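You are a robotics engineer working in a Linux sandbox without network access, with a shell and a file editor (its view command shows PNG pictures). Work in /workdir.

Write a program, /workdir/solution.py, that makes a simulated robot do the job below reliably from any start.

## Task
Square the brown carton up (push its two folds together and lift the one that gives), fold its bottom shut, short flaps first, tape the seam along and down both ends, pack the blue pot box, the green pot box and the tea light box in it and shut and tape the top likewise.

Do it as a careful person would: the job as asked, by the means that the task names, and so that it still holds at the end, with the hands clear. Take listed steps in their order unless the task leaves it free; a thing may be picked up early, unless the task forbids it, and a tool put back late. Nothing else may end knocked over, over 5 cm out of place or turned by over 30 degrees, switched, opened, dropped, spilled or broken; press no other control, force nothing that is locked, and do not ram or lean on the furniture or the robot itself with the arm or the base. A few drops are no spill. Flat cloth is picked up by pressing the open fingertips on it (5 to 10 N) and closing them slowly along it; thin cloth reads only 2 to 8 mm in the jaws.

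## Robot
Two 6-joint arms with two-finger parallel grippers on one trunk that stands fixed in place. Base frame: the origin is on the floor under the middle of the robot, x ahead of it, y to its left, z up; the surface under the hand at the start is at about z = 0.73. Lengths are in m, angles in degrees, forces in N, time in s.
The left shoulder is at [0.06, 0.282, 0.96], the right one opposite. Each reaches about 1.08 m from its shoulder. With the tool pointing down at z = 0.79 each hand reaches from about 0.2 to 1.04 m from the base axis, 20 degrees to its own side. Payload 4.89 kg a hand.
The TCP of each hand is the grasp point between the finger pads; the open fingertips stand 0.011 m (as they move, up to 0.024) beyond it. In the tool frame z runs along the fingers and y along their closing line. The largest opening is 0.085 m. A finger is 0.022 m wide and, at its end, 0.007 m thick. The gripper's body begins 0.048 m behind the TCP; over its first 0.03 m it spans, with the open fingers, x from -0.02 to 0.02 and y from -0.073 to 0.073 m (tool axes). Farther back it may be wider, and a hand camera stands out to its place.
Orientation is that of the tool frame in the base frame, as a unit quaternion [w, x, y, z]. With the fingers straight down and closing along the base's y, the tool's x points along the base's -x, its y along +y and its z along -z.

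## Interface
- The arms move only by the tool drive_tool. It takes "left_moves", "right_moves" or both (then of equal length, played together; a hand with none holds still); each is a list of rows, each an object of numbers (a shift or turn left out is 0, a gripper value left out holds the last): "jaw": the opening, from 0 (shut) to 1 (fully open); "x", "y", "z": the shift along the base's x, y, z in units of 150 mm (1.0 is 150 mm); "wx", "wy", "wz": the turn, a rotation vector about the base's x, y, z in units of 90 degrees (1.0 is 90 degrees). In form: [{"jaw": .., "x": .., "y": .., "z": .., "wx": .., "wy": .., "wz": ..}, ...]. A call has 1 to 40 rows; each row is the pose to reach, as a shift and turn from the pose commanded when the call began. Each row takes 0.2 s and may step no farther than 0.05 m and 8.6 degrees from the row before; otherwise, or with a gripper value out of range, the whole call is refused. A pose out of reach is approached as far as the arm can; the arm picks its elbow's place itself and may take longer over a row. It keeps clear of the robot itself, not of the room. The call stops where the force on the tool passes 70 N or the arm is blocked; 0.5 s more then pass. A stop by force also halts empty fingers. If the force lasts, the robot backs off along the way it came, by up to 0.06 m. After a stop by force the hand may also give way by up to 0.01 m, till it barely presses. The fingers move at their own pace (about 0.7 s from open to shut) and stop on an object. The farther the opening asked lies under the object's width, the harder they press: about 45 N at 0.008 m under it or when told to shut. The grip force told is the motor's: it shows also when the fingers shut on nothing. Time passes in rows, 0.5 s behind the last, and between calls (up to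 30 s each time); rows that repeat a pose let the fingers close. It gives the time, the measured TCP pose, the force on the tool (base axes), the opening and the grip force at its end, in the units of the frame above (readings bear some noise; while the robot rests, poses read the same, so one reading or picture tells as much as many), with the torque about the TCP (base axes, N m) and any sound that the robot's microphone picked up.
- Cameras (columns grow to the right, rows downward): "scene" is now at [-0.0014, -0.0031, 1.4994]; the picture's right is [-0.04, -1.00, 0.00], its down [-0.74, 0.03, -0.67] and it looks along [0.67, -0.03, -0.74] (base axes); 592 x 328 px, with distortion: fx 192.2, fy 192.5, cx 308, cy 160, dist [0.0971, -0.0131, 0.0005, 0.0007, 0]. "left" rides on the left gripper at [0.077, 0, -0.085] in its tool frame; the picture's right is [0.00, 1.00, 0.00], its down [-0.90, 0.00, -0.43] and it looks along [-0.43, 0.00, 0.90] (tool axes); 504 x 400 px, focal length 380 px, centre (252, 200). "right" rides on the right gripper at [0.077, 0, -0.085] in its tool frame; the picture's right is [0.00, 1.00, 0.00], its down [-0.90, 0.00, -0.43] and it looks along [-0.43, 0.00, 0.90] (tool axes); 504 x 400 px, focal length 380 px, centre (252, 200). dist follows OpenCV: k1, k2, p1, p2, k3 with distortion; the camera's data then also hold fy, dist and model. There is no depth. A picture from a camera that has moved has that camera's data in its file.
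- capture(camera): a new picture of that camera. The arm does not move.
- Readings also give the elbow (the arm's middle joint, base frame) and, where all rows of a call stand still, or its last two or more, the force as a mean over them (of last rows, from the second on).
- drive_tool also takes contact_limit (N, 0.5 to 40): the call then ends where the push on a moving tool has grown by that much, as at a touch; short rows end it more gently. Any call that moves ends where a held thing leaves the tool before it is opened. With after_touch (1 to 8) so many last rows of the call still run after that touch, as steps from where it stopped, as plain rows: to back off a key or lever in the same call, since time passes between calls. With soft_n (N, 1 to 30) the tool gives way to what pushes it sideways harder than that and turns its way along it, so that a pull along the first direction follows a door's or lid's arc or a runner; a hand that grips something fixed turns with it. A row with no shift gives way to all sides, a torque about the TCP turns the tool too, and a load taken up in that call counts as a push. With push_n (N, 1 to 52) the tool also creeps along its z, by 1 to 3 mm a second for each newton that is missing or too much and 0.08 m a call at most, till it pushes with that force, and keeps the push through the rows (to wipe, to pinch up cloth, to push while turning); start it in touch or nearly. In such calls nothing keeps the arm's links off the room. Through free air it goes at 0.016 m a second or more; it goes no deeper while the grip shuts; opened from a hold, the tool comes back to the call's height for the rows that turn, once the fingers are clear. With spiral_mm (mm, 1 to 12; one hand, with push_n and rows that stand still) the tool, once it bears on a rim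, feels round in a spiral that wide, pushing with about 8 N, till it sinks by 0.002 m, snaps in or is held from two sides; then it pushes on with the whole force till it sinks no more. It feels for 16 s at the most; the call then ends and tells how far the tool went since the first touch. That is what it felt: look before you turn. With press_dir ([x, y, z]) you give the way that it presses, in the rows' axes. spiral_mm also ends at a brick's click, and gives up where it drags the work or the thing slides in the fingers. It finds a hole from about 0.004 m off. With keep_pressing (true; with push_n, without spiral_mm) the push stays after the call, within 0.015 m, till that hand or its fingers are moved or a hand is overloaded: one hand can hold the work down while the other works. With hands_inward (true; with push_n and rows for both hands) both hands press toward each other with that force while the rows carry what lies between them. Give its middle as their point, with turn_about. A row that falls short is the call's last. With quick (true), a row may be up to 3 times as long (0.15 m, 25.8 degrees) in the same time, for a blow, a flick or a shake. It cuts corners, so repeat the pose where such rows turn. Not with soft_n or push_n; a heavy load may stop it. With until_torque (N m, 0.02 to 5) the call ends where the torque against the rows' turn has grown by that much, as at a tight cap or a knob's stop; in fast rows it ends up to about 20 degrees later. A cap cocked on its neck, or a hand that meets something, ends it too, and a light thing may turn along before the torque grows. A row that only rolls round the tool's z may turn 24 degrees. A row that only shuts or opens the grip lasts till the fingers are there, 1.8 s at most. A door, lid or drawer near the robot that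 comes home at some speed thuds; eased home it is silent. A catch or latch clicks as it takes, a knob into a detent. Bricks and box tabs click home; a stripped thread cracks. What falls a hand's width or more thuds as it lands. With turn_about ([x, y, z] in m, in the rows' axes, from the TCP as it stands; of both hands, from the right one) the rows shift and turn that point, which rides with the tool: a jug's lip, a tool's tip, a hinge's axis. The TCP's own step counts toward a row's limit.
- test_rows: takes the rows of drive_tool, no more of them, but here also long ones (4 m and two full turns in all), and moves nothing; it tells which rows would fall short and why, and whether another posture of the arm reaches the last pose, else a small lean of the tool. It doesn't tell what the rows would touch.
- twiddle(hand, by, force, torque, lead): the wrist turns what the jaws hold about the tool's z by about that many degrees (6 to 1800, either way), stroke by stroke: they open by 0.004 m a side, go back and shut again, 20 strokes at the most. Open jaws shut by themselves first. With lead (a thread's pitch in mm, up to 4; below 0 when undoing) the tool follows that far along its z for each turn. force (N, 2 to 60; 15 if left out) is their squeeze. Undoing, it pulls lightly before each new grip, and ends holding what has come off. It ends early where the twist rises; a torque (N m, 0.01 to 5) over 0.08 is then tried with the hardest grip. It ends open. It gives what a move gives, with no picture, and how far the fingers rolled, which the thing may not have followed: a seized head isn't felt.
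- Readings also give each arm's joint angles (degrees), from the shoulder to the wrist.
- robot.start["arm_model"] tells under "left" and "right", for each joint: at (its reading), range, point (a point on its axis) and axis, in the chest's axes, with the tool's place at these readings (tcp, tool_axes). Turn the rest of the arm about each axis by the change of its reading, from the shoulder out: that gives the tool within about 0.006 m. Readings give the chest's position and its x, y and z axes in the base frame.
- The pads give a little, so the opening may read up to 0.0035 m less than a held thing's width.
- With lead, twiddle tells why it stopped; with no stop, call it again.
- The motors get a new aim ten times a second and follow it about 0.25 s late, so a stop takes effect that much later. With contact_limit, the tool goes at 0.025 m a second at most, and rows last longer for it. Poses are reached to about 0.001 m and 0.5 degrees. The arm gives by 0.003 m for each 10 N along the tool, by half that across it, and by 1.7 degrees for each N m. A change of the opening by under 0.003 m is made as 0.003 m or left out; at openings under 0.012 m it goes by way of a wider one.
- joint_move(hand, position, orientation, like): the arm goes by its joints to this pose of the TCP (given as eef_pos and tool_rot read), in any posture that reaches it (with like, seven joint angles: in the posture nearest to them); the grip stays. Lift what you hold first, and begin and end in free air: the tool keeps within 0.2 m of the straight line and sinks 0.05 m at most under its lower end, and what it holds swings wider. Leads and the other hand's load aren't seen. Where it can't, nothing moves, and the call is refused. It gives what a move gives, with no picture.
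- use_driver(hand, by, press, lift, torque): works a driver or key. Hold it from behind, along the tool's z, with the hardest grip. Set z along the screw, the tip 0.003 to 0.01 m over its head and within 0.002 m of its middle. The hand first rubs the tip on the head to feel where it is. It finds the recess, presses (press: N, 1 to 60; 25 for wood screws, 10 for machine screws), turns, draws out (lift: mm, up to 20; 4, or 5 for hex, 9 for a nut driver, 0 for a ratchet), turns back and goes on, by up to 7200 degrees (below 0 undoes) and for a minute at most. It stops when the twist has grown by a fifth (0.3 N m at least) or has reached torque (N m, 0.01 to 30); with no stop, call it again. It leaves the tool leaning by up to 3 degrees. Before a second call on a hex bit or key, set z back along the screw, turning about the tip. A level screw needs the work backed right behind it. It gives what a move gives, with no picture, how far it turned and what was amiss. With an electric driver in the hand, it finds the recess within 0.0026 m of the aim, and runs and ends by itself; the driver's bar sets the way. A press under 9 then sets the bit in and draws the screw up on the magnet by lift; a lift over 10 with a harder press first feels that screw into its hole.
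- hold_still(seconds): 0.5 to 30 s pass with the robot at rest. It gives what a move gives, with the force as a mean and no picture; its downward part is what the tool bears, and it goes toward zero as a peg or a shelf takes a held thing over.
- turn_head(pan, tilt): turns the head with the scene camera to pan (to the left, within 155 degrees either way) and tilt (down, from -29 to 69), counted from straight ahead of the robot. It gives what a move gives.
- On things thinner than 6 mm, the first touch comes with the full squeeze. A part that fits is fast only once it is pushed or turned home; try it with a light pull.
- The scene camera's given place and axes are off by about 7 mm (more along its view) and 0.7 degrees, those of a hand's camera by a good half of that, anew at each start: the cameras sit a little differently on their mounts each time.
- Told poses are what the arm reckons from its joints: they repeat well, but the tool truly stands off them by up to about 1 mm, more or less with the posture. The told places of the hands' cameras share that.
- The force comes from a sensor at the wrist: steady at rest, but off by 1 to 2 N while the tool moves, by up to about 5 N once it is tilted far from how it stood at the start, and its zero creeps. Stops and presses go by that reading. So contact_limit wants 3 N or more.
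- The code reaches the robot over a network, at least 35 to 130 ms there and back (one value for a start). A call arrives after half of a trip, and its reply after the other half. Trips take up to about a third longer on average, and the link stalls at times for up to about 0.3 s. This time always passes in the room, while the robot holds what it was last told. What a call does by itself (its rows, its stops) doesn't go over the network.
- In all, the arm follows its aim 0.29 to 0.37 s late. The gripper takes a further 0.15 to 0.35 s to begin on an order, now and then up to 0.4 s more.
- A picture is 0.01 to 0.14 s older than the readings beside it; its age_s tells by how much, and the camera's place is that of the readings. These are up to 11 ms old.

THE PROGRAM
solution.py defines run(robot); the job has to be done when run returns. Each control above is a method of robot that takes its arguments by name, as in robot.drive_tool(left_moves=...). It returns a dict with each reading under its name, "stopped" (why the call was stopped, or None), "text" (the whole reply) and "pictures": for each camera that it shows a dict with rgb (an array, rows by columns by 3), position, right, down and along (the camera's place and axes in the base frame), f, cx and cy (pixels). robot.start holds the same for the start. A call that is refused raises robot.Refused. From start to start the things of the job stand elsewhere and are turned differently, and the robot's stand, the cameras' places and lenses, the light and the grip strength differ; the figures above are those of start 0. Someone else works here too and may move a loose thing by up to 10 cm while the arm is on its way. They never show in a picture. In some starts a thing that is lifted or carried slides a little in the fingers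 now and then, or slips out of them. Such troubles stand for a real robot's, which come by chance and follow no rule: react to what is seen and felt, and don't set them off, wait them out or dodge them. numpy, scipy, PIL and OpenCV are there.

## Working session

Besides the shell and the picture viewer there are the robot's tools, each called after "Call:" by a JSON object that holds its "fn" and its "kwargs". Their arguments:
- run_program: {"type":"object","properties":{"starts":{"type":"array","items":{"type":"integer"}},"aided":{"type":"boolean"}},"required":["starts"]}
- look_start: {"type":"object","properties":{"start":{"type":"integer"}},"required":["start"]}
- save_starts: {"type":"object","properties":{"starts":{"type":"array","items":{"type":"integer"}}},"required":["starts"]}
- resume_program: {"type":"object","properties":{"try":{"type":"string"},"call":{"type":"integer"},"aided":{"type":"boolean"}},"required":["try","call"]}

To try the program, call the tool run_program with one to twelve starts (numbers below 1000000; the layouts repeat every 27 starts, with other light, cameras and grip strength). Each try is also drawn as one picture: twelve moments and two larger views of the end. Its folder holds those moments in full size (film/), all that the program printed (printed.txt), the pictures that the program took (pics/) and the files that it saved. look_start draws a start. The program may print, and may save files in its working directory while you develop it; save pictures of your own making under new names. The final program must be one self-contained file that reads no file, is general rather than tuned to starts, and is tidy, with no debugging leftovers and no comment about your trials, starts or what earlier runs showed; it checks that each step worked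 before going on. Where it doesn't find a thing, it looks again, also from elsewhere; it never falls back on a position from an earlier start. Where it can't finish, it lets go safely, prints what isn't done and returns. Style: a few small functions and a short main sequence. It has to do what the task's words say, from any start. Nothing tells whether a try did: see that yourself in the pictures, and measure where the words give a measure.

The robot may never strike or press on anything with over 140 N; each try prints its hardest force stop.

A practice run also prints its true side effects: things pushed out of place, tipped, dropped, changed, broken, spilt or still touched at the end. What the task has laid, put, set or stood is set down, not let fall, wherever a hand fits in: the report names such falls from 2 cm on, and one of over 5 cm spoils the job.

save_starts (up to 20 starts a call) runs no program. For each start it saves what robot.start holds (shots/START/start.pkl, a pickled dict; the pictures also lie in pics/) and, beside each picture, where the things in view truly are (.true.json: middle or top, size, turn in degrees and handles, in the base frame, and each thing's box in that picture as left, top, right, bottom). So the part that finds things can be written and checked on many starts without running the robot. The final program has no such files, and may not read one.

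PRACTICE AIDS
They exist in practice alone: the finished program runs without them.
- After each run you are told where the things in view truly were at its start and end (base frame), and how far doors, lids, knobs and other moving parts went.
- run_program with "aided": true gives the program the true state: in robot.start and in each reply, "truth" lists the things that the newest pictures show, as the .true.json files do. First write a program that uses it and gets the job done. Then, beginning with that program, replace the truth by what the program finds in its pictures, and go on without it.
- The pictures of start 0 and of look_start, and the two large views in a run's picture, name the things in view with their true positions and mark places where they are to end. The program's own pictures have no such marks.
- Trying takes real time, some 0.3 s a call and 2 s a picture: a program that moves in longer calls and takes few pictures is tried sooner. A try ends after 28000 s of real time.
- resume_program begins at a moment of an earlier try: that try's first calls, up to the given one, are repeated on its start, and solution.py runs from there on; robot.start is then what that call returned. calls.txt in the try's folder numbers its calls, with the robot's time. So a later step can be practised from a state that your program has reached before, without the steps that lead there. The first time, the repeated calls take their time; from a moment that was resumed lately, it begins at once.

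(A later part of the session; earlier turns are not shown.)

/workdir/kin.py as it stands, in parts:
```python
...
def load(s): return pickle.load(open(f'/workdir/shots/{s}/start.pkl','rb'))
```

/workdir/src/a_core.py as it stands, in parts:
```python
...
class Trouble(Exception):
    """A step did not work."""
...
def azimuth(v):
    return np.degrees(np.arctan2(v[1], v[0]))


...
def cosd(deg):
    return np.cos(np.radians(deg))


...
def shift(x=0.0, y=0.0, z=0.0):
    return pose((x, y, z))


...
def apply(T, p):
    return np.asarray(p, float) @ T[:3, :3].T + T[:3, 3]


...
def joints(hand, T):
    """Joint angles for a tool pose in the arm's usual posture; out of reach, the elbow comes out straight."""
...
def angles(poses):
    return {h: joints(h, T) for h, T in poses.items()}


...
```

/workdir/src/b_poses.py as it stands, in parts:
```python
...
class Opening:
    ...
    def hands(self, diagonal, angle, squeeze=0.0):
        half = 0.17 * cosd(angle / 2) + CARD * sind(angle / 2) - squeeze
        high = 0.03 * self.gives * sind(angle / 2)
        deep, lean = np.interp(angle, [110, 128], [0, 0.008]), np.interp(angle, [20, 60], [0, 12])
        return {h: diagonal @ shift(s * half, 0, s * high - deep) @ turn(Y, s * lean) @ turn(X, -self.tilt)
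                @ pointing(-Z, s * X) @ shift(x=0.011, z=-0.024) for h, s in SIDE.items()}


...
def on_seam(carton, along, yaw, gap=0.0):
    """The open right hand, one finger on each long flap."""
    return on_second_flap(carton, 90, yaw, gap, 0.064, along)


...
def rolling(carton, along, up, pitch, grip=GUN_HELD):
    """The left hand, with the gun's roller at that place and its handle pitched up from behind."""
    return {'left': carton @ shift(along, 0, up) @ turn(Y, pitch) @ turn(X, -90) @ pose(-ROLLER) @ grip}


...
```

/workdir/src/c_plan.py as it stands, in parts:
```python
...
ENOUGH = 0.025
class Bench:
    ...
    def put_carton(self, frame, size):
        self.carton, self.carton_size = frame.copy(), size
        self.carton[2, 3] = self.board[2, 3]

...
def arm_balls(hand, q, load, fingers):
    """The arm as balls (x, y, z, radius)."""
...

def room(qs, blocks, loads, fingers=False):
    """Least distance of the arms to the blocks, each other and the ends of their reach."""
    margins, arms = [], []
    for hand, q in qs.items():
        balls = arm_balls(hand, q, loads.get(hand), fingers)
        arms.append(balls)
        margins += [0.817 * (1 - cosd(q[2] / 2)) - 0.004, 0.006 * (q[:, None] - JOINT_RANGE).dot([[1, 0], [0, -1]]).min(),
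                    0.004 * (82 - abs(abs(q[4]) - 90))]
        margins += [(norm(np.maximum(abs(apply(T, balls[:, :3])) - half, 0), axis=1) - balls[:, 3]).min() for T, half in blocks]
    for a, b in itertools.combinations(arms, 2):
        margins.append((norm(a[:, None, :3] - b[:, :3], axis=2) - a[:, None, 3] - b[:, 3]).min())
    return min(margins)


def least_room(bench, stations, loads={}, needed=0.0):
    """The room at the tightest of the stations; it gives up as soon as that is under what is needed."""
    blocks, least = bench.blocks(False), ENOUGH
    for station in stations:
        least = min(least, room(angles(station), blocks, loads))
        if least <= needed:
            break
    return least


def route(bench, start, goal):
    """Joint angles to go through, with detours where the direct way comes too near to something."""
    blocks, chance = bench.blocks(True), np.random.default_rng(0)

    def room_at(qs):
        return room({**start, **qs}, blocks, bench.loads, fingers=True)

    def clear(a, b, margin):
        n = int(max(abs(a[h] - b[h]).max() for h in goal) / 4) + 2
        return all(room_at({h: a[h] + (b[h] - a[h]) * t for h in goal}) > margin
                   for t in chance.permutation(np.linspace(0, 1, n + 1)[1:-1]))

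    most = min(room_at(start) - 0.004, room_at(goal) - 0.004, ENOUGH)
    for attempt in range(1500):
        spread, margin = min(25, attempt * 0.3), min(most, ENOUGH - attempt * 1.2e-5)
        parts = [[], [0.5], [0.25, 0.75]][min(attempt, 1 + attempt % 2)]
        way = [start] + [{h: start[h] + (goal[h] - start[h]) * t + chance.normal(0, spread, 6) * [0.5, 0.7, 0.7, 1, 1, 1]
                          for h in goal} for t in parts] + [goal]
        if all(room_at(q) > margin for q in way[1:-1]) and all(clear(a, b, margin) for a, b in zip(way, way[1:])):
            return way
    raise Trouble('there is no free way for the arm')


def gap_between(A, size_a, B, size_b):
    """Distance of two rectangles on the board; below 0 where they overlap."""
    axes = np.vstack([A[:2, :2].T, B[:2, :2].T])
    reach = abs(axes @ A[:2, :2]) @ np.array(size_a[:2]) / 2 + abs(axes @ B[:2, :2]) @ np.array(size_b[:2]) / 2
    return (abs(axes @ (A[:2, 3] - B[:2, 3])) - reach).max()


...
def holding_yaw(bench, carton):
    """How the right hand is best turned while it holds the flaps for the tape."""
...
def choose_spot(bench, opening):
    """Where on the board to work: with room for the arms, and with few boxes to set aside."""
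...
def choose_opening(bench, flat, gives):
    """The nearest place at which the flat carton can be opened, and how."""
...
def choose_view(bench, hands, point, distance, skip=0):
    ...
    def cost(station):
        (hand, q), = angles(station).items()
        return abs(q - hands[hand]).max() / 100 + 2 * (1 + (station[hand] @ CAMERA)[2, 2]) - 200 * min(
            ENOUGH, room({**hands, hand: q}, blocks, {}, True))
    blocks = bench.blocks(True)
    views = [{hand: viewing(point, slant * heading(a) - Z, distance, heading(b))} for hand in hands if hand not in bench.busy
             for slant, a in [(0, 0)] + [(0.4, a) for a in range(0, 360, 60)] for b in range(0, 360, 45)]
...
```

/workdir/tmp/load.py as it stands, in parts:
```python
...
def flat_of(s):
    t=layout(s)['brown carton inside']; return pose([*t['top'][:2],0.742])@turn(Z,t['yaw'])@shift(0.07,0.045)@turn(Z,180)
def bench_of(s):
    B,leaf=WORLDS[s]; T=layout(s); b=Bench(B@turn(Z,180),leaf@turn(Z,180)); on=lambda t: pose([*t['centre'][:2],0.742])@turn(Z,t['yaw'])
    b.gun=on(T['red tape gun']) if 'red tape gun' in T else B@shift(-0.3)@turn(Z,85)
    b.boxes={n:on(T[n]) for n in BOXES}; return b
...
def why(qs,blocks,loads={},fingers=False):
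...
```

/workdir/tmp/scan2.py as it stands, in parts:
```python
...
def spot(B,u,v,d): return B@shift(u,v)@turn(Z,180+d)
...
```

```bash
cd /workdir; cat src/e_steps.py; cat tmp/dry.py tmp/load.py
```

```text
# ---------------------------------------------------------------- the steps

class Job:
    def __init__(self, robot):
        self.arms, self.eyes = Arms(robot), Eyes(robot)
        self.bench = self.carton = self.yaw = None
        self.grip = GUN_HELD

    # ---- getting about and looking

    def stand(self):
        return angles({h: self.arms.measured(h) for h in HANDS})

    def travel(self, station, opening=None):
        """Bring the hands there through free air."""
        self.arms.aim.update({h: self.arms.measured(h) for h in station})
        self.arms.swing(route(self.bench, self.stand(), angles(station)), opening=opening,
                        holding=any(h in self.bench.loads for h in station))

    def rest(self, *hands):
        self.travel({h: pose((0.45, 0.45 * SIDE[h], 1.05)) @ pointing(-Z, -X) for h in hands})

    def locate(self, shape, guess):
        """Find a thing from above."""
        for attempt in range(4):
            view = choose_view(self.bench, self.stand(), guess[:3, 3], 0.32 + 0.04 * attempt, 3 * attempt)
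            self.travel(view, 0.085)
            found = self.eyes.find(shape, guess, view)
            if found is not None:
                return found
        raise Trouble('the %s is not to be seen' % shape)

    def approach(self, shape, frame, station, note, opening):
        """Go to station(frame), and make sure from there that the thing has stayed where it was."""
        for _ in range(4):
            note(frame)
            self.travel(station(frame), opening)
            seen = self.eyes.find(shape, frame, station(frame))
            if seen is not None and apart(seen, frame) < 0.012 and norm(rotvec(seen, frame)) < 6:
                note(seen)
                return seen
            frame = self.locate(shape, frame if seen is None else seen)
        raise Trouble('the %s does not stay in place' % shape)

    def note_carton(self, frame, wider=0.0, flaps=FLAP):
        self.carton = frame
        self.bench.put_carton(frame, (LENGTH + 0.01, WIDTH + 0.01 + wider, frame[2, 3] - self.bench.board[2, 3] + flaps))

    def note_flat(self, frame):
        self.bench.put_carton(frame, (*FLAT, 0.012))

    def survey(self):
        self.bench, self.flat, self.gives = self.eyes.survey()
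        self.note_flat(self.flat)

    # ---- boxes

    def pick(self, name, places):
        """Take a box and lift it; gives the hand and the place that suits the grip."""
        arms, bench, grip, (length, width, height) = self.arms, self.bench, box_grip(name), BOXES[name]
        hand, box, place = choose_grip(bench, name, places)
        self.rest(*(h for h in HANDS if h != hand))
        box = self.approach(name, box, lambda b: {hand: shift(z=0.08) @ b @ grip}, lambda b: bench.boxes.update({name: b}),
                            width + 0.022)
        arms.glide([{hand: shift(z=0.035) @ box @ grip}])
        arms.glide([{hand: box @ grip}], limit=6)
        arms.wait([hand], 6, width - 0.004)
        if arms.grip(hand) < 3:
            raise Slipped('the fingers missed the %s' % name)
        del bench.boxes[name]
        bench.busy.add(hand)
        bench.loads[hand] = np.array([[*apply(inv(grip), (x, 0, height / 2)), 0.036] for x in np.array([-0.5, 0, 0.5]) * (length - width)])
        arms.glide([{hand: shift(z=0.08) @ box @ grip}], holding=True)
        return hand, place

    def place(self, name, hand, place, over):
        arms, grip = self.arms, box_grip(name)
        self.travel({hand: shift(z=over) @ place @ grip})
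        grip = self.eyes.held(name, hand, grip)

        def station(z):
            return {hand: shift(z=z) @ place @ grip}
        arms.glide([station(over), station(0.008)], limit=6, holding=True)
        z = arms.feel(station, np.arange(0.008, -0.011, -0.002), {hand: Z}, 2.5, holding=True)
        arms.glide([station(z)] * 5, BOXES[name][1] + 0.007)
        del self.bench.loads[hand]
        self.bench.busy.discard(hand)
        arms.glide([station(0.03)], step=0.01)
        arms.glide([station(over - 0.01)], step=0.025)

    def set_aside(self, areas):
        for name in in_the_way(self.bench, areas):
            places = [T @ turned for T in free_places(self.bench, name, areas)[:4] for turned in box_turns(name)]
            hand, place = self.pick(name, places)
            self.place(name, hand, place, 0.08)
            self.bench.boxes[name] = place

    def pack(self, name):
        hand, place = self.pick(name, box_slots(self.carton, name))
        self.place(name, hand, place, 0.19)

    # ---- squaring up

    def drag(self, flat, place):
        """Slide the flat carton along under the fingertips."""
        def station(frame, z, hand, yaw):
            return {hand: frame @ shift(z=0.022 + z) @ turn(Z, yaw) @ pointing(-Z, X)}
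        way, _ = best(list(itertools.product(HANDS, range(0, 360, 90))),
                      lambda way: least_room(self.bench, [station(T, z, *way) for T in (flat, place) for z in (0, 0.06)]))
        self.travel(station(flat, 0.06, *way), 0.085)
        z = self.arms.feel(lambda z: station(flat, z, *way), np.arange(0.012, -0.015, -0.003), {way[0]: Z}, 10)
        self.arms.glide([station(place, z, *way), station(place, 0.06, *way)], step=0.01)

    def make_room(self):
        """Choose where to open the carton and where to work on it, and clear both places."""
        self.flat = self.locate('flat carton', self.flat)
        self.note_flat(self.flat)
        place, self.opening = choose_opening(self.bench, self.flat, self.gives)
        self.spot = choose_spot(self.bench, self.opening)
        self.set_aside(opening_area(self.flat) + opening_area(place) + [(self.spot, WORK_AREA)])
        if apart(place, self.flat) > 0:
            self.drag(self.flat, place)
            self.flat = self.locate('flat carton', place)

    def square_up(self):
        """Push the folds together, lift the one that gives until the carton is wide open, and stand it on end."""
        arms, hands, lying = self.arms, self.opening.hands, self.opening.lying
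        flat = self.approach('flat carton', self.flat, lambda f: hands(lying(f, 0, 0.07), 0, -0.012), self.note_flat, 0)
        outward = {h: s * flat[:3, 0] for h, s in SIDE.items()}
        arms.glide([hands(lying(flat, 0, 0.025), 0, -0.012)])
        arms.glide([hands(lying(flat, 0), 0, -0.012)], limit=8)
        firm = arms.feel(lambda d: hands(lying(flat, 0), 0, d), [-0.012, *np.arange(-0.002, 0.02, 0.003)], outward, 25)
        arms.glide([hands(lying(flat, a, np.interp(a, [20, 50], [0, 0.002])), a, np.interp(a, [8, 30, 60], [firm, 0.003, 0]))
                    for a in np.arange(2.5, 131, 2.5)], step=0.03)
        wide = lying(flat, FOLD_STOP, 0.002)
        firm = arms.feel(lambda d: hands(wide, FOLD_STOP, d), np.arange(-0.002, 0.014, 0.002), outward, 13)
        high = self.opening.standing(self.spot, 0.14)
        arms.glide([hands(between(shift(z=0.06) @ wide, high, t), FOLD_STOP, firm) for t in np.linspace(0, 1, 16)], step=0.025)
        up = arms.feel(lambda z: hands(self.opening.standing(self.spot, z), FOLD_STOP, firm),
                       np.arange(0.015, -0.02, -0.003), dict.fromkeys(HANDS, Z), 1.5)
        down = self.opening.standing(self.spot, up)
        arms.glide([hands(down, a) for a in range(FOLD_STOP, 45, -5)] + [hands(down, 50, -0.01)])
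        self.note_carton(self.spot @ shift(z=UPENDED), 0.02)
        self.carton = self.locate('open carton', self.carton)

    # ---- flaps

    def fold_short_flaps(self):
        """Bend both well past shut, so that they stay half down."""
        carton = self.approach('open carton', self.carton, lambda c: raised(on_short_flaps(c, 0, 0.025), 0.05), self.note_carton, 0)
        self.arms.glide([on_short_flaps(carton, 0, 0.025)] + [on_short_flaps(carton, a) for a in range(0, 134, 7)], limit=20)
        self.arms.glide([on_short_flaps(carton, a) for a in range(120, 29, -15)] + [raised(on_short_flaps(carton, 30, 0.01), 0.08)],
                        step=0.025)

    def fold_long_flaps(self):
        """The right hand holds the short flaps down while the left folds one long flap, then folds the other and holds both."""
        arms = self.arms
        carton = self.approach('half-shut carton', self.carton, lambda c: {**on_first_flap(c, -30, 0.045), **spanning(c, 0.09)},
                               lambda c: self.note_carton(c, 0.04), {'left': 0, 'right': 0.085})
        self.yaw, _ = holding_yaw(self.bench, carton)
        arms.glide([spanning(carton, 0.05), spanning(carton, -0.012)], limit=15)
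        arms.glide([on_first_flap(carton, a) for a in range(-30, 91, 10)], limit=20)
        arms.glide([spanning(carton, 0.1)], step=0.025)
        arms.feel(lambda gap: on_first_flap(carton, 90, gap), np.arange(0, -0.02, -0.003), {'left': Z}, 4)
        self.travel(on_second_flap(carton, -30, self.yaw, 0.045))
        arms.glide([on_second_flap(carton, a, self.yaw) for a in range(-30, 81, 10)]
                   + [on_second_flap(carton, 90, self.yaw, 0.004, 0.05), on_seam(carton, 0.05, self.yaw, 0.004)], limit=20)
        arms.feel(lambda gap: on_seam(carton, 0.05, self.yaw, gap), [0.004, *np.arange(-0.003, -0.025, -0.003)], {'right': Z}, 11)
        self.bench.busy.add('right')
        self.note_carton(carton, flaps=0)
        arms.glide([raised(on_first_flap(carton, 90), 0.02), raised(on_first_flap(carton, 30, 0.04), 0.03)], step=0.025)
        self.note_carton(self.locate('shut carton', carton), flaps=0)

    def spread_long_flaps(self):
        """Bend the long flaps outward, out of the way of the hand that packs."""
        carton = self.approach('open carton', self.carton, lambda c: raised(in_long_flaps(c, 0, 0.016), 0.05), self.note_carton, 0)
        self.arms.glide([in_long_flaps(carton, 0, 0.016)] + [in_long_flaps(carton, a) for a in range(-10, -101, -10)], limit=15)
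        self.arms.glide([in_long_flaps(carton, a) for a in range(-90, -19, 10)] + [raised(in_long_flaps(carton, -20), 0.06)], step=0.025)
        self.note_carton(carton, 0.11)

    def raise_long_flaps(self):
        carton = self.approach('spread carton', self.carton, lambda c: under_long_flaps(c, -50, 0.05), lambda c: self.note_carton(c, 0.11), 0)
        self.arms.glide([under_long_flaps(carton, a) for a in range(-50, 11, 10)], limit=15)
        self.arms.glide([under_long_flaps(carton, -30), under_long_flaps(carton, -30, 0.035)])
        self.note_carton(carton, 0.04)

    # ---- tape

    def take_gun(self):
        arms, bench = self.arms, self.bench
        gun = self.approach('tape gun', self.locate('tape gun', bench.gun), lambda g: {'left': g @ GUN_TAKEN @ shift(z=-0.09)},
                            lambda g: setattr(bench, 'gun', g), 0.051)
        arms.glide([{'left': gun @ GUN_TAKEN}], limit=10)
        arms.wait(['left'], 6, 0)
        if not 0.016 < arms.width('left') < 0.028:
            raise Slipped('the fingers missed the handle of the tape gun')
        self.gun_place, bench.gun = gun, None
        bench.loads.update(GUN_LOAD)
        bench.busy.add('left')
        arms.glide([{'left': shift(z=z) @ gun @ GUN_TAKEN} for z in (0.02, 0.09)], holding=True)

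    def return_gun(self):
        arms, bench = self.arms, self.bench

        def station(z):
            return {'left': shift(z=z) @ self.gun_place @ self.grip}
        self.travel(station(0.08))
        z = arms.feel(station, [0.016, *np.arange(0.008, -0.02, -0.002)], {'left': Z}, 4, holding=True)
        arms.glide([station(z)] * 5, 0.051)
        del bench.loads['left']
        bench.busy.discard('left')
        arms.glide([{'left': station(z)['left'] @ shift(z=-0.09)}])
        bench.gun = self.gun_place

    def roller(self):
        """Where the roller is, along and over the carton's upper face."""
        return apply(inv(self.carton) @ self.arms.measured('left') @ inv(self.grip), ROLLER)[[0, 2]]

    def roll(self, *places):
        self.arms.glide([rolling(self.carton, *place, self.grip) for place in (*places, places[-1])], step=0.008, deg=4, holding=True)

    def roll_on_top(self, up, *places):
        """Roll along the seam, aiming a little under where the roller finds it."""
        for along, pitch in places:
            self.roll((along, up, pitch))
            up = self.roller()[1] - 0.005
        return up

    def let_go_of_seam(self, along):
        off = raised(on_seam(self.carton, along, self.yaw), 0.045)
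        self.arms.glide([off, {'right': pose(-0.11 * self.carton[:3, 1] + 0.03 * Z) @ off['right']}], step=0.025)
        self.bench.busy.discard('right')

    def run_tape(self):
        """Up the right end, along the seam, down the left end, and cut."""
        arms, carton, ahead = self.arms, self.carton, self.carton[:3, 0]
        self.travel(rolling(carton, -0.15, -0.03, 70))
        self.grip = self.eyes.held('tape gun', 'left', GUN_HELD)
        arms.aim['left'] = arms.measured('left')
        arms.sounds.clear()
        near = arms.feel(lambda s: rolling(carton, s, -0.055, 70, self.grip), [-0.14, *np.arange(-0.122, -0.09, 0.003)],
                         {'left': -ahead}, 6, holding=True)
        self.roll((near, -0.01, 70), (near + 0.001, 0, 70), (near + 0.004, 0.006, 70), (near + 0.009, 0.01, 70))
        up = self.roll_on_top(0.01, (-0.085, 70), (-0.065, 70), (-0.04, 70))
        if not any('rip' in sound for sound in arms.sounds):
            raise Trouble('no tape comes off the roll')
        self.let_go_of_seam(0.05)
        up = self.roll_on_top(up, (-0.01, 73), (0.02, 82), (0.045, 93), (0.065, 106), (0.085, 120))
        self.travel(raised(on_seam(carton, -0.06, self.yaw), 0.04))
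        arms.feel(lambda gap: on_seam(carton, -0.06, self.yaw, gap), [0.008, *np.arange(0, -0.025, -0.003)], {'right': Z}, 14)
        self.bench.busy.add('right')
        self.roll((0.095, up + 0.001, 125), (0.105, up + 0.001, 130), (0.115, up - 0.002, 135), (0.122, up - 0.008, 140))
        far = arms.feel(lambda s: rolling(carton, s, up - 0.018, 145, self.grip), np.arange(0.124, 0.095, -0.002),
                        {'left': ahead}, 5.5, holding=True)
        self.roll((far, -0.058, 145))
        for pitch in range(141, 104, -4):
            self.roll((far, -0.058, pitch))
            if any('snap' in sound for sound in arms.sounds):
                break
        else:
            raise Trouble('the blade does not cut the tape')
        self.roll((far + 0.04, -0.058, pitch), (far + 0.05, 0, pitch))
        self.let_go_of_seam(-0.06)

    def shut_and_tape(self):
        self.fold_short_flaps()
        self.fold_long_flaps()
        self.take_gun()
        self.run_tape()
        self.return_gun()

    # ---- turning over

    def tip(self, spot, tilt, was, start, end):
        """Take the carton by its ends, at its middle, and tip it by a quarter turn."""
        arms, outward = self.arms, {h: s * spot[:3, 0] for h, s in SIDE.items()}
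        arms.glide([on_ends(spot @ shift(z=start), t, -0.03) for t in np.linspace(was, tilt, 12)], step=0.03)
        firm = arms.feel(lambda d: on_ends(spot @ shift(z=start), tilt, d), [-0.012, *np.arange(-0.002, 0.014, 0.002)], outward, 14)
        arms.glide([on_ends(spot @ shift(z=0.125), tilt + t, firm) for t in np.linspace(0, 90, 14)], step=0.02)
        z = arms.feel(lambda z: on_ends(spot @ shift(z=z), tilt + 90, firm), end + np.arange(0.012, -0.015, -0.003),
                      dict.fromkeys(HANDS, Z), 2)
        arms.glide([on_ends(spot @ shift(z=z), tilt + 90, -0.03)])

    def turn_over(self):
        standing, lying = UPENDED / 2, (WIDTH + 2 * CARD) / 2
        tilt, _ = tipping_tilt(self.bench, self.carton @ shift(z=-UPENDED))
        carton = self.approach('taped carton', self.locate('taped carton', self.carton), lambda c: on_ends(c @ shift(z=-standing), tilt + 45, -0.04),
                               lambda c: self.note_carton(c, flaps=0), 0.043)
        spot = carton @ shift(z=-UPENDED)
        self.tip(spot, tilt, tilt + 45, standing, lying)
        self.tip(spot, tilt, tilt + 90, lying, standing)
        self.arms.glide([on_ends(spot @ shift(z=standing), tilt + t, -0.04) for t in (90, 75, 60, 45)], step=0.03)
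        self.note_carton(spot @ shift(z=UPRIGHT))
        self.carton = self.locate('open carton', self.carton)

    def pack_boxes(self):
        self.spread_long_flaps()
        for name in BOXES:
            self.pack(name)
        self.raise_long_flaps()


def run(robot):
    job = Job(robot)
    steps = [('look the table over', job.survey), ('make room', job.make_room), ('square the carton up', job.square_up),
             ('shut and tape the bottom', job.shut_and_tape), ('turn the carton over', job.turn_over),
             ('pack the boxes', job.pack_boxes), ('shut and tape the top', job.shut_and_tape)]
    for done, (_, step) in enumerate(steps):
        step()
    job.rest(*HANDS)
"""kinematic dry run: ideal robot, ideal eyes; reports tight places"""
import sys,traceback; sys.path.insert(0,'/workdir/tmp')
import load; from load import *
exec(open('/workdir/src/e_steps.py').read(),load.__dict__)
import pickle
class Fake:
    Refused=RuntimeError
    def __init__(s,n):
        s.start=pickle.load(open(f'/workdir/shots/{n}/start.pkl','rb')); s.n=n; s.last={k:v for k,v in s.start.items() if k!='pictures'}; s.calls=0; s.t=0; s.worst={}; s.pics=0
        s.T={h:pose(s.last[h+'_eef_pos'],Rotation.from_quat(np.roll(s.last[h+'_tool_rot'],-1)).as_matrix()) for h in HANDS}; s.job=None
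    def drive_tool(s,contact_limit=None,**kw):
        s.calls+=1; T0=dict(s.T); n=len(next(iter(kw.values()))); s.t+=0.2*n+0.7; assert n<=40
        st=[f.name for f in traceback.extract_stack()]; tag='>'.join(x for x in st[st.index('run')+1:-1] if x not in('glide','slide','swing','shut_and_tape','<lambda>'))
        for k in range(n):
            for h in HANDS:
                if h+'_moves' not in kw: continue
                r=kw[h+'_moves'][k]; T=pose(T0[h][:3,3]+0.15*np.array([r['x'],r['y'],r['z']]),Rotation.from_rotvec(np.radians([r['wx'],r['wy'],r['wz']])*90).as_matrix()@T0[h][:3,:3])
                assert apart(T,s.T[h])<0.05 and norm(rotvec(T,s.T[h]))<8.6,(tag,apart(T,s.T[h]),norm(rotvec(T,s.T[h])))
                jump=abs(joints(h,T)-joints(h,s.T[h])).max()
                if jump>30: s.worst[tag+' JUMP']=(-jump,h)
                s.T[h]=T
                if 'jaw' in r: s.last[h+'_grip_width']=max(r['jaw']*0.085,0.022)
            b=s.job.bench
            if b:
                w=why(angles(s.T),b.blocks('travel' in tag),{h:l for h,l in b.loads.items() if 'travel' in tag or 'run_tape' in tag},'travel' in tag)
                s.worst[tag]=min(s.worst.get(tag,(9,'')),w)
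        for h in HANDS: s.last[h+'_eef_pos']=s.T[h][:3,3]; s.last[h+'_tool_rot']=np.roll(Rotation.from_matrix(s.T[h][:3,:3]).as_quat(),1); s.last[h+'_grip_force']=8
        return dict(s.last,stopped=None,text='heard: rip\nheard: snap')
class Eyes:
    def __init__(s,robot): s.r=robot
    def survey(s): return bench_of(s.r.n),flat_of(s.r.n),GIVES
    def find(s,shape,guess,hands): s.r.pics+=len(hands); return guess
    def held(s,shape,hand,grip): s.r.pics+=1; return grip
load.Eyes=Eyes; GIVES=1
def feel(s,station,values,along,newtons,**o):
    k=int(len(values)*0.55); s.glide([station(values[0])]*3)
    for v in values[1:k+1]: s.glide([station(v)]*3)
    return values[k]
load.Arms.feel=feel; load.Job.roller=lambda s:[0,0.014]
init=load.Job.__init__
def init2(s,robot): init(s,robot); robot.job=s
load.Job.__init__=init2
for a in sys.argv[1:]:
    if a=='mirror': GIVES=-1; continue
    r=Fake(int(a)); t0=time.time(); err=''
    try: load.run(r)
    except Trouble as e: err=' TROUBLE %s at %s'%(e,[f.name for f in traceback.extract_tb(e.__traceback__)][2:])
    print('start',a,'calls',r.calls,'pics',r.pics,'sim %.0f s'%r.t,'cpu %.0f'%(time.time()-t0),err)
    for k,v in r.worst.items():
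        if v[0]<0.008: print('     ',k,v)
import sys,time; sys.path.insert(0,'/workdir')
exec(''.join(open('/workdir/src/%s.py'%n).read() for n in ('a_core','b_poses','c_plan')))
import plan; from plan import WORLDS,layout
np.set_printoptions(precision=3,suppress=True,linewidth=200)
def flat_of(s):
    t=layout(s)['brown carton inside']; return pose([*t['top'][:2],0.742])@turn(Z,t['yaw'])@shift(0.07,0.045)@turn(Z,180)
def bench_of(s):
    B,leaf=WORLDS[s]; T=layout(s); b=Bench(B@turn(Z,180),leaf@turn(Z,180)); on=lambda t: pose([*t['centre'][:2],0.742])@turn(Z,t['yaw'])
    b.gun=on(T['red tape gun']) if 'red tape gun' in T else B@shift(-0.3)@turn(Z,85)
    b.boxes={n:on(T[n]) for n in BOXES}; return b
PART=['upper','elbow','fore','w1','w2','w3','knuckle','cam','fing','fing']
def why(qs,blocks,loads={},fingers=False):
    out=[]; arms=[]; n=10 if fingers else 8
    nm=lambda i: PART[i%n] if i<6*n else 'load'
    for h,q in qs.items():
        b=arm_balls(h,q,loads.get(h),fingers); arms.append(b); l=(q[:,None]-JOINT_RANGE).dot([[1,0],[0,-1]]).min(axis=1)
        out+=[(0.817*(1-cosd(q[2]/2))-0.004,h+' far'),(0.006*l.min(),h+' lim%d'%l.argmin()),(0.004*(82-abs(abs(q[4])-90)),h+' sing')]
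        for k,(T,half) in enumerate(blocks):
            d=norm(np.maximum(abs(apply(T,b[:,:3]))-half,0),axis=1)-b[:,3]; out.append((d.min(),'%s %s block%d'%(h,nm(d.argmin()),k)))
    if len(arms)==2:
        a,b=arms; d=norm(a[:,None,:3]-b[:,:3],axis=2)-a[:,None,3]-b[:,3]; i,j=np.unravel_index(d.argmin(),d.shape); out.append((d.min(),nm(i)+'-'+nm(j)))
    m=min(out); return round(float(m[0]),3),m[1]
```

```bash
cd /workdir; python3 - <<'EOF'
import re
s=open('src/c_plan.py').read()
a=s.index('def room(qs'); b=s.index('def least_room')
s=s[:a]+'''def margins(qs, blocks, loads, fingers=False, resting=()):
    """Distances of the arms to the ends of their reach, to the blocks and to each other."""
    found, arms = [], list(resting)
    for hand, q in qs.items():
        balls = arm_balls(hand, q, loads.get(hand), fingers)
        arms.append(balls)
        found += [0.817 * (1 - cosd(q[2] / 2)) - 0.004, 0.006 * (q[:, None] - JOINT_RANGE).dot([[1, 0], [0, -1]]).min(),
                  0.004 * (82 - abs(abs(q[4]) - 90))]
        found += [(norm(np.maximum(abs(apply(T, balls[:, :3])) - half, 0), axis=1) - balls[:, 3]).min() for T, half in blocks]
    for a, b in itertools.combinations(arms, 2):
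        found.append((norm(a[:, None, :3] - b[:, :3], axis=2) - a[:, None, 3] - b[:, 3]).min())
    return np.array(found)


'''+s[b:]
s=s.replace("least = min(least, room(angles(station), blocks, loads))","least = min(least, *margins(angles(station), blocks, loads))")
a=s.index('def route('); b=s.index('def gap_between')
s=s[:a]+'''def route(bench, start, goal):
    """Joint angles to go through, with detours where the direct way comes too near to something."""
    blocks, chance = bench.blocks(True), np.random.default_rng(0)
    resting = [arm_balls(h, q, bench.loads.get(h), True) for h, q in start.items() if h not in goal]

    def room_at(qs):
        return margins({h: qs[h] for h in goal}, blocks, bench.loads, True, resting)

    def clear(a, b, needed):
        n = int(max(abs(a[h] - b[h]).max() for h in goal) / 3) + 2
        return all((room_at({h: a[h] + (b[h] - a[h]) * t for h in goal}) > needed).all()
                   for t in chance.permutation(np.linspace(0, 1, n + 1)[1:-1]))

    most = np.minimum(room_at(start), room_at(goal)) - 0.003
    for attempt in range(1500):
        spread, needed = min(25, attempt * 0.3), np.minimum(most, ENOUGH - attempt * 1.2e-5)
        parts = [[], [0.5], [0.25, 0.75]][min(attempt, 1 + attempt % 2)]
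        way = [start] + [{h: start[h] + (goal[h] - start[h]) * t + chance.normal(0, spread, 6) * [0.5, 0.7, 0.7, 1, 1, 1]
                          for h in goal} for t in parts] + [goal]
        if all((room_at(q) > needed).all() for q in way[1:-1]) and all(clear(a, b, needed) for a, b in zip(way, way[1:])):
            return way
    raise Trouble('there is no free way for the arm')


'''+s[b:]
s=s.replace("""200 * min(
            ENOUGH, room({**hands, hand: q}, blocks, {}, True))
    blocks = bench.blocks(True)
""","""200 * min(
            ENOUGH, *margins({hand: q}, blocks, {}, True, [arms[h] for h in hands if h != hand]))
    blocks, arms = bench.blocks(True), {h: arm_balls(h, q, bench.loads.get(h), True) for h, q in hands.items()}
""")
open('src/c_plan.py','w').write(s)
s=open('tmp/load.py').read()
s=s.replace("def why(qs,blocks,loads={},fingers=False):","def why(qs,blocks,loads={},fingers=False,moving=HANDS):").replace("        out+=[(0.817","        if h not in moving: continue\n        out+=[(0.817")
open('tmp/load.py','w').write(s)
s=open('tmp/dry.py').read()
s=s.replace("if 'travel' in tag or 'run_tape' in tag},'travel' in tag)","if 'travel' in tag or 'run_tape' in tag},'travel' in tag,[h for h in HANDS if h+'_moves' in kw])")
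open('tmp/dry.py','w').write(s)
EOF
(python3 tmp/dry.py 0 1 2 3 4 5 6 7 8 9 10 11 12 13 > tmp/o1.txt 2>&1 &  python3 tmp/dry.py 14 15 16 17 18 19 20 21 22 23 24 25 26 > tmp/o2.txt 2>&1; wait); cat tmp/o1.txt tmp/o2.txt
```

```text
start 0 calls 319 pics 40 sim 685 s cpu 12 
      square_up>approach>travel (0.002, 'left fing block2')
      pack_boxes>pack>pick>approach>travel (-0.01, 'right fing block6')
      pack_boxes>pack>place>travel (-0.008, 'right fing block5')
start 1 calls 319 pics 40 sim 683 s cpu 11 
      turn_over>tip (-0.024, 'left lim5')
      turn_over>tip JUMP (np.float64(-353.43076932038736), 'left')
      pack_boxes>pack>place>travel (0.001, 'left load block3')
start 2 calls 269 pics 34 sim 588 s cpu 10 
      pack_boxes>pack>place>travel (0.002, 'right load block3')
start 3 calls 269 pics 34 sim 590 s cpu 8 
      turn_over>tip (-0.026, 'left lim5')
      turn_over>tip JUMP (np.float64(-353.77822037161803), 'left')
      pack_boxes>pack>place>travel (0.002, 'left load block3')
start 4 calls 270 pics 34 sim 598 s cpu 7 
      pack_boxes>pack>place>travel (0.002, 'right load block3')
start 5 calls 269 pics 34 sim 576 s cpu 8 
      pack_boxes>pack>place>travel (0.002, 'right load block3')
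start 6 calls 268 pics 34 sim 585 s cpu 7 
      pack_boxes>pack>place>travel (0.002, 'right load block3')
start 7 calls 268 pics 34 sim 586 s cpu 10 
      pack_boxes>pack>place>travel (0.002, 'right load block3')
start 8 calls 268 pics 34 sim 580 s cpu 9 
      pack_boxes>pack>pick>approach>travel (0.005, 'left fing block4')
      pack_boxes>pack>place>travel (-0.001, 'left load block3')
start 9 calls 85 pics 15 sim 180 s cpu 6  TROUBLE there is no free way for the arm at ['shut_and_tape', 'run_tape', 'travel', 'route']
start 10 calls 85 pics 15 sim 193 s cpu 7  TROUBLE there is no free way for the arm at ['shut_and_tape', 'run_tape', 'travel', 'route']
start 11 calls 85 pics 15 sim 187 s cpu 7  TROUBLE there is no free way for the arm at ['shut_and_tape', 'run_tape', 'travel', 'route']
Traceback (most recent call last):
  File "/workdir/tmp/dry.py", line 46, in <module>
    try: load.run(r)
         ~~~~~~~~^^^
  File "<string>", line 311, in run
  File "<string>", line 122, in make_room
  File "<string>", line 96, in set_aside
  File "<string>", line 63, in pick
  File "<string>", line 571, in choose_grip
  File "<string>", line 481, in best
ValueError: attempt to get argmax of an empty sequence
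start 14 calls 215 pics 33 sim 484 s cpu 11  TROUBLE there is no free way for the arm at ['shut_and_tape', 'run_tape', 'travel', 'route']
      run_tape>travel (0.007, 'load-w3')
      pack_boxes>pack>place>travel (0.002, 'right load block3')
start 15 calls 51 pics 11 sim 127 s cpu 5  TROUBLE there is no free way for the arm at ['shut_and_tape', 'run_tape', 'travel', 'route']
start 16 calls 68 pics 13 sim 150 s cpu 6  TROUBLE there is no free way for the arm at ['shut_and_tape', 'run_tape', 'travel', 'route']
start 17 calls 285 pics 36 sim 615 s cpu 10 
      pack_boxes>pack>pick>approach>travel (-0.006, 'right fing block6')
      pack_boxes>pack>place>travel (-0.006, 'right fing block5')
start 18 calls 269 pics 34 sim 590 s cpu 9 
      pack_boxes>pack>place>travel (0.002, 'right load block3')
start 19 calls 285 pics 36 sim 612 s cpu 8 
      pack_boxes>pack>place>travel (0.002, 'right load block3')
start 20 calls 216 pics 33 sim 480 s cpu 8  TROUBLE there is no free way for the arm at ['shut_and_tape', 'run_tape', 'travel', 'route']
      pack_boxes>pack>place>travel (0.0, 'right load block3')
start 21 calls 216 pics 33 sim 488 s cpu 11  TROUBLE there is no free way for the arm at ['shut_and_tape', 'run_tape', 'travel', 'route']
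      pack_boxes>pack>place>travel (0.002, 'right load block3')
start 22 calls 68 pics 13 sim 156 s cpu 6  TROUBLE there is no free way for the arm at ['shut_and_tape', 'run_tape', 'travel', 'route']
start 23 calls 216 pics 33 sim 488 s cpu 9  TROUBLE there is no free way for the arm at ['shut_and_tape', 'run_tape', 'travel', 'route']
      pack_boxes>pack>place>travel (0.002, 'right load block3')
start 24 calls 51 pics 11 sim 128 s cpu 5  TROUBLE there is no free way for the arm at ['shut_and_tape', 'run_tape', 'travel', 'route']
start 25 calls 68 pics 13 sim 165 s cpu 7  TROUBLE there is no free way for the arm at ['shut_and_tape', 'run_tape', 'travel', 'route']
start 26 calls 68 pics 13 sim 157 s cpu 6  TROUBLE there is no free way for the arm at ['shut_and_tape', 'run_tape', 'travel', 'route']
```

```bash
cd /workdir; cat > tmp/t8.py <<'EOF'
import sys; sys.path.insert(0,'/workdir/tmp')
from load import *
for s in (9,15,14,22,25):
    b=bench_of(s); flat=flat_of(s); pl,op=choose_opening(b,flat,1); spot=choose_spot(b,op)
    gun=b.gun; b.gun=None; b.boxes={}
    for H in (UPENDED,UPRIGHT):
        c=spot@shift(z=H); yaw,sc=holding_yaw(b,c); b.put_carton(c,(0.21,0.15,H))
        print('start',s,spot[:2,3],azimuth(spot[:3,0]).round(),'H',H,'yaw',yaw,round(sc,3),'gun q',joints('left',shift(z=0.09)@gun@GUN_TAKEN).round())
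        R=on_seam(c,0.05,yaw)
        for al,up,p in ((-0.15,-0.055,70),(-0.15,-0.03,70),(-0.15,0.03,70),(-0.15,0.08,70),(-0.15,0.14,70),(-0.15,0.2,70)):
            q=angles({**rolling(c,al,up,p),**R}); print('    ',al,up,p,q['left'].round(),why(q,b.blocks(True),GUN_LOAD,True,['left']))
EOF
python3 tmp/t8.py
```

```text
start 9 [0.534 0.081] 46.0 H 0.1755 yaw 20 0.025 gun q [-21.  39.  95. 150.  53. 116.]
     -0.15 -0.055 70 [ 56.   8. 120. 171. 113.  -5.] (0.025, 'left load block2')
     -0.15 -0.03 70 [ 56.   6. 118. 167. 113.  -5.] (0.025, 'left load block2')
     -0.15 0.03 70 [ 56.   2. 112. 157. 113.  -5.] (0.035, 'left load block2')
     -0.15 0.08 70 [ 56.  -1. 107. 149. 113.  -5.] (0.035, 'w3-elbow')
     -0.15 0.14 70 [ 56.  -2. 100. 140. 113.  -5.] (0.024, 'knuckle-elbow')
     -0.15 0.2 70 [ 56.  -3.  91. 131. 113.  -5.] (0.018, 'knuckle-elbow')
start 9 [0.534 0.081] 46.0 H 0.1072 yaw 20 0.025 gun q [-21.  39.  95. 150.  53. 116.]
     -0.15 -0.055 70 [ 56.  16. 124. 182. 113.  -5.] (0.025, 'left load block2')
     -0.15 -0.03 70 [ 56.  13. 122. 178. 113.  -5.] (0.025, 'left load block2')
     -0.15 0.03 70 [ 56.   7. 118. 168. 113.  -5.] (0.035, 'left load block2')
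     -0.15 0.08 70 [ 56.   3. 114. 160. 113.  -5.] (0.036, 'w3-elbow')
     -0.15 0.14 70 [ 56.  -0. 108. 151. 113.  -5.] (0.016, 'w3-elbow')
     -0.15 0.2 70 [ 56.  -2. 101. 142. 113.  -5.] (-0.004, 'knuckle-elbow')
start 15 [0.554 0.098] 44.0 H 0.1755 yaw 20 0.025 gun q [-17.  43.  87. 148.  54. 118.]
     -0.15 -0.055 70 [ 52.   6. 123. 173. 109. -10.] (0.025, 'left load block2')
     -0.15 -0.03 70 [ 52.   4. 121. 169. 109. -10.] (0.025, 'left load block2')
     -0.15 0.03 70 [ 52.  -1. 115. 159. 109. -10.] (0.035, 'left load block2')
     -0.15 0.08 70 [ 52.  -3. 110. 151. 109. -10.] (0.051, 'w3-elbow')
     -0.15 0.14 70 [ 52.  -5. 103. 142. 109. -10.] (0.034, 'knuckle-elbow')
     -0.15 0.2 70 [ 52.  -6.  94. 133. 109. -10.] (0.035, 'knuckle-elbow')
start 15 [0.554 0.098] 44.0 H 0.1072 yaw 20 0.025 gun q [-17.  43.  87. 148.  54. 118.]
     -0.15 -0.055 70 [ 52.  14. 127. 185. 109. -10.] (0.025, 'left load block2')
     -0.15 -0.03 70 [ 52.  11. 126. 181. 109. -10.] (0.025, 'left load block2')
     -0.15 0.03 70 [ 52.   4. 122. 170. 109. -10.] (0.035, 'left load block2')
     -0.15 0.08 70 [ 52.   0. 117. 162. 109. -10.] (0.049, 'w3-elbow')
     -0.15 0.14 70 [ 52.  -3. 111. 152. 109. -10.] (0.031, 'w3-elbow')
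     -0.15 0.2 70 [ 52.  -5. 104. 143. 109. -10.] (0.01, 'knuckle-elbow')
start 14 [0.583 0.071] 44.0 H 0.1755 yaw 20 0.025 gun q [-13.  39.  95. 155.  55. 123.]
     -0.15 -0.055 70 [ 51.  11. 117. 173. 108. -10.] (0.025, 'left load block2')
     -0.15 -0.03 70 [ 51.   8. 116. 169. 108. -10.] (0.025, 'left load block2')
     -0.15 0.03 70 [ 51.   4. 110. 159. 108. -10.] (0.035, 'left load block2')
     -0.15 0.08 70 [ 51.   2. 105. 151. 108. -10.] (0.036, 'w3-elbow')
     -0.15 0.14 70 [ 51.  -0.  98. 143. 108. -10.] (0.026, 'knuckle-elbow')
     -0.15 0.2 70 [ 51.  -1.  90. 134. 108. -10.] (0.029, 'knuckle-elbow')
start 14 [0.583 0.071] 44.0 H 0.1072 yaw 20 0.025 gun q [-13.  39.  95. 155.  55. 123.]
     -0.15 -0.055 70 [ 51.  18. 121. 184. 108. -10.] (0.025, 'left load block2')
     -0.15 -0.03 70 [ 51.  15. 120. 180. 108. -10.] (0.025, 'left load block2')
     -0.15 0.03 70 [ 51.   9. 116. 170. 108. -10.] (0.035, 'left load block2')
     -0.15 0.08 70 [ 51.   5. 112. 162. 108. -10.] (0.032, 'w3-elbow')
     -0.15 0.14 70 [ 51.   2. 106. 153. 108. -10.] (0.018, 'w3-elbow')
     -0.15 0.2 70 [ 51.  -0.  99. 144. 108. -10.] (0.0, 'knuckle-elbow')
start 22 [0.562 0.121] 42.0 H 0.1755 yaw 20 0.025 gun q [-21.  45.  83. 140.  52. 110.]
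     -0.15 -0.055 70 [ 48.   2. 127. 175. 104. -14.] (0.025, 'left load block2')
     -0.15 -0.03 70 [ 48.  -0. 125. 171. 104. -14.] (0.025, 'left load block2')
     -0.15 0.03 70 [ 48.  -5. 120. 160. 104. -14.] (0.035, 'left load block2')
     -0.15 0.08 70 [ 48.  -8. 114. 152. 104. -14.] (0.071, 'w3-elbow')
     -0.15 0.14 70 [ 48.  -9. 107. 143. 104. -14.] (0.05, 'knuckle-elbow')
     -0.15 0.2 70 [ 48. -10.  98. 134. 104. -14.] (0.054, 'fing-elbow')
start 22 [0.562 0.121] 42.0 H 0.1072 yaw 20 0.025 gun q [-21.  45.  83. 140.  52. 110.]
     -0.15 -0.055 70 [ 48.  11. 132. 188. 104. -14.] (0.025, 'left load block2')
     -0.15 -0.03 70 [ 48.   7. 130. 183. 104. -14.] (0.025, 'left load block2')
     -0.15 0.03 70 [ 48.   0. 126. 172. 104. -14.] (0.035, 'left load block2')
     -0.15 0.08 70 [ 48.  -4. 121. 163. 104. -14.] (0.067, 'w3-elbow')
     -0.15 0.14 70 [ 48.  -7. 115. 153. 104. -14.] (0.047, 'knuckle-elbow')
     -0.15 0.2 70 [ 48.  -9. 108. 144. 104. -14.] (0.029, 'knuckle-elbow')
start 25 [ 0.441 -0.039] 45.0 H 0.1755 yaw 20 0.022 gun q [-14.  40.  94. 154.  55. 123.]
     -0.15 -0.055 70 [ 72.  19. 105. 160. 122.   8.] (0.022, 'w3-upper')
     -0.15 -0.03 70 [ 72.  17. 103. 157. 122.   8.] (0.019, 'w3-upper')
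     -0.15 0.03 70 [ 72.  13.  98. 148. 122.   8.] (0.011, 'w3-upper')
     -0.15 0.08 70 [ 72.  11.  93. 141. 122.   8.] (-0.003, 'w3-elbow')
     -0.15 0.14 70 [ 72.  10.  86. 132. 122.   8.] (-0.026, 'w3-elbow')
     -0.15 0.2 70 [ 72.  10.  77. 124. 122.   8.] (-0.028, 'w3-elbow')
start 25 [ 0.441 -0.039] 45.0 H 0.1072 yaw 20 0.024 gun q [-14.  40.  94. 154.  55. 123.]
     -0.15 -0.055 70 [ 72.  25. 109. 170. 122.   8.] (0.024, 'w3-upper')
     -0.15 -0.03 70 [ 72.  22. 107. 167. 122.   8.] (0.022, 'w3-upper')
     -0.15 0.03 70 [ 72.  17. 104. 158. 122.   8.] (0.004, 'w3-upper')
     -0.15 0.08 70 [ 72.  14. 100. 151. 122.   8.] (0.001, 'w3-upper')
     -0.15 0.14 70 [ 72.  11.  94. 142. 122.   8.] (-0.018, 'w3-upper')
     -0.15 0.2 70 [ 72.  10.  87. 134. 122.   8.] (-0.042, 'w3-elbow')
```

```bash
cd /workdir; python3 - <<'EOF'
s=open('src/c_plan.py').read()
a=s.index('def route('); b=s.index('def gap_between')
s=s[:a]+'''def route(bench, start, goal):
    """Joint angles to go through, with detours where the direct way comes too near to something."""
    blocks, chance = bench.blocks(True), np.random.default_rng(0)
    resting = [arm_balls(h, q, bench.loads.get(h), True) for h, q in start.items() if h not in goal]
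    first, last = (np.array([qs[h] for h in goal]) for qs in (start, goal))

    def room_at(q):
        return margins(dict(zip(goal, q)), blocks, bench.loads, True, resting)

    def clear(a, b):
        ts = np.linspace(0, 1, int(abs(a - b).max() / 2.5) + 3)[1:]
        return all((room_at(a + (b - a) * t) > needed).all() for t in chance.permutation(ts))

    def shortened(way):
        skip = next((i for i in range(len(way) - 1, 1, -1) if clear(way[0], way[i])), 1)
        return way if len(way) < 3 else way[:1] + shortened(way[skip:])

    most, trees = np.minimum(room_at(first), room_at(last)) - 0.003, ([[first]], [[last]])
    for attempt in range(4000):
        needed = np.minimum(most, ENOUGH - attempt * 4e-6)
        q = first + (last - first) * chance.random() + chance.normal(0, min(30, attempt / 4), first.shape)
        grown, other = trees[attempt % 2], trees[1 - attempt % 2]
        way = min(grown, key=lambda way: norm(way[-1] - q))
        q = way[-1] + (q - way[-1]) * min(1, 15 / (abs(q - way[-1]).max() + 1e-9))
        if clear(way[-1], q):
            grown.append(way + [q])
            rest = min(other, key=lambda way: norm(way[-1] - q))
            if clear(q, rest[-1]):
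                way = way + [q] + rest[::-1]
                return [dict(zip(goal, q)) for q in shortened(way[::-1] if attempt % 2 else way)]
    raise Trouble('there is no free way for the arm')


'''+s[b:]
open('src/c_plan.py','w').write(s)
s=open('tmp/dry.py').read()
s=s.replace("for a in sys.argv[1:]:","""r0=load.route
def route2(bench,start,goal):
    t=time.time(); w=r0(bench,start,goal); t=time.time()-t
    L=sum(max(abs(a[h]-b[h]).max() for h in goal) for a,b in zip(w,w[1:])); L0=max(abs(start[h]-goal[h]).max() for h in goal)
    if t>1.5 or L>1.5*L0+20: print('      route',[f.name for f in traceback.extract_stack()][-5:-2],'%.1f s'%t,len(w),round(L),round(L0))
    return w
load.route=route2
for a in sys.argv[1:]:""").replace("except Trouble as e","except Exception as e")
open('tmp/dry.py','w').write(s)
EOF
cat > tmp/dryall.sh <<'EOF'
cd /workdir; export OMP_NUM_THREADS=1 OPENBLAS_NUM_THREADS=1
(python3 tmp/dry.py $1 0 1 2 3 4 5 6 7 8 9 10 11 12 13 > tmp/o1.txt 2>&1 &  python3 tmp/dry.py $1 14 15 16 17 18 19 20 21 22 23 24 25 26 > tmp/o2.txt 2>&1; wait); cat tmp/o1.txt tmp/o2.txt | grep -v "load block3"
EOF
bash tmp/dryall.sh
```

```text
start 0 calls 320 pics 40 sim 680 s cpu 11 
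      square_up>approach>travel (0.002, 'left fing block2')
      pack_boxes>pack>pick>approach>travel (-0.01, 'right fing block6')
      pack_boxes>pack>place>travel (-0.005, 'right fing block5')
start 1 calls 319 pics 40 sim 680 s cpu 12 
      turn_over>tip (-0.024, 'left lim5')
      turn_over>tip JUMP (np.float64(-353.43076932038736), 'left')
      route ['run', 'shut_and_tape', 'run_tape'] 0.9 s 7 278 133
start 2 calls 268 pics 34 sim 584 s cpu 8 
start 3 calls 266 pics 34 sim 570 s cpu 7 
      turn_over>tip (-0.026, 'left lim5')
      turn_over>tip JUMP (np.float64(-353.7782203716181), 'left')
start 4 calls 267 pics 34 sim 575 s cpu 7 
start 5 calls 268 pics 34 sim 568 s cpu 7 
start 6 calls 269 pics 34 sim 574 s cpu 7 
start 7 calls 268 pics 34 sim 575 s cpu 7 
start 8 calls 268 pics 34 sim 585 s cpu 7 
      pack_boxes>pack>pick>approach>travel (0.005, 'left knuckle block4')
start 9 calls 303 pics 38 sim 637 s cpu 9 
      pack_boxes>pack>pick>approach>travel (-0.013, 'right fing block5')
      pack_boxes>pack>place>travel (-0.004, 'right fing block4')
start 10 calls 302 pics 38 sim 647 s cpu 9 
      route ['run', 'shut_and_tape', 'run_tape'] 0.6 s 5 222 122
start 11 calls 301 pics 38 sim 637 s cpu 10 
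      pack_boxes>pack>pick>approach>travel (-0.013, 'right fing block6')
      pack_boxes>pack>place>travel (-0.012, 'right load block5')
start 12 calls 18 pics 3 sim 32 s cpu 3  TROUBLE attempt to get argmax of an empty sequence at ['make_room', 'set_aside', 'pick', 'choose_grip', 'best', 'argmax', '_wrapfunc', '_wrapit']
start 13 calls 267 pics 34 sim 573 s cpu 7 
start 14 calls 267 pics 34 sim 571 s cpu 7 
start 15 calls 268 pics 34 sim 574 s cpu 7 
start 16 calls 284 pics 36 sim 600 s cpu 8 
start 17 calls 285 pics 36 sim 606 s cpu 8 
      pack_boxes>pack>pick>approach>travel (-0.008, 'right fing block6')
      pack_boxes>pack>place>travel (-0.006, 'right load block5')
start 18 calls 268 pics 34 sim 571 s cpu 6 
start 19 calls 283 pics 36 sim 604 s cpu 8 
start 20 calls 267 pics 34 sim 571 s cpu 7 
start 21 calls 267 pics 34 sim 575 s cpu 7 
      route ['run', 'turn_over', 'locate'] 0.1 s 4 60 23
start 22 calls 285 pics 36 sim 602 s cpu 7 
      pack_boxes>pack>pick>approach>travel (-0.005, 'right fing block6')
      pack_boxes>pack>place>travel (0.001, 'right fing block5')
      route ['run', 'shut_and_tape', 'run_tape'] 0.3 s 6 224 134
start 23 calls 267 pics 34 sim 579 s cpu 6 
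start 24 calls 267 pics 34 sim 581 s cpu 7 
      route ['run', 'shut_and_tape', 'run_tape'] 1.5 s 5 194 115
start 25 calls 284 pics 36 sim 613 s cpu 11 
      pack_boxes>pack>pick>approach>travel (-0.013, 'right fing block4')
      pack_boxes>pack>place>travel (-0.013, 'right fing block3')
start 26 calls 284 pics 36 sim 606 s cpu 8 
      pack_boxes>pack>pick>approach>travel (-0.008, 'right fing block5')
      pack_boxes>pack>place>travel (-0.0, 'right fing block4')
```

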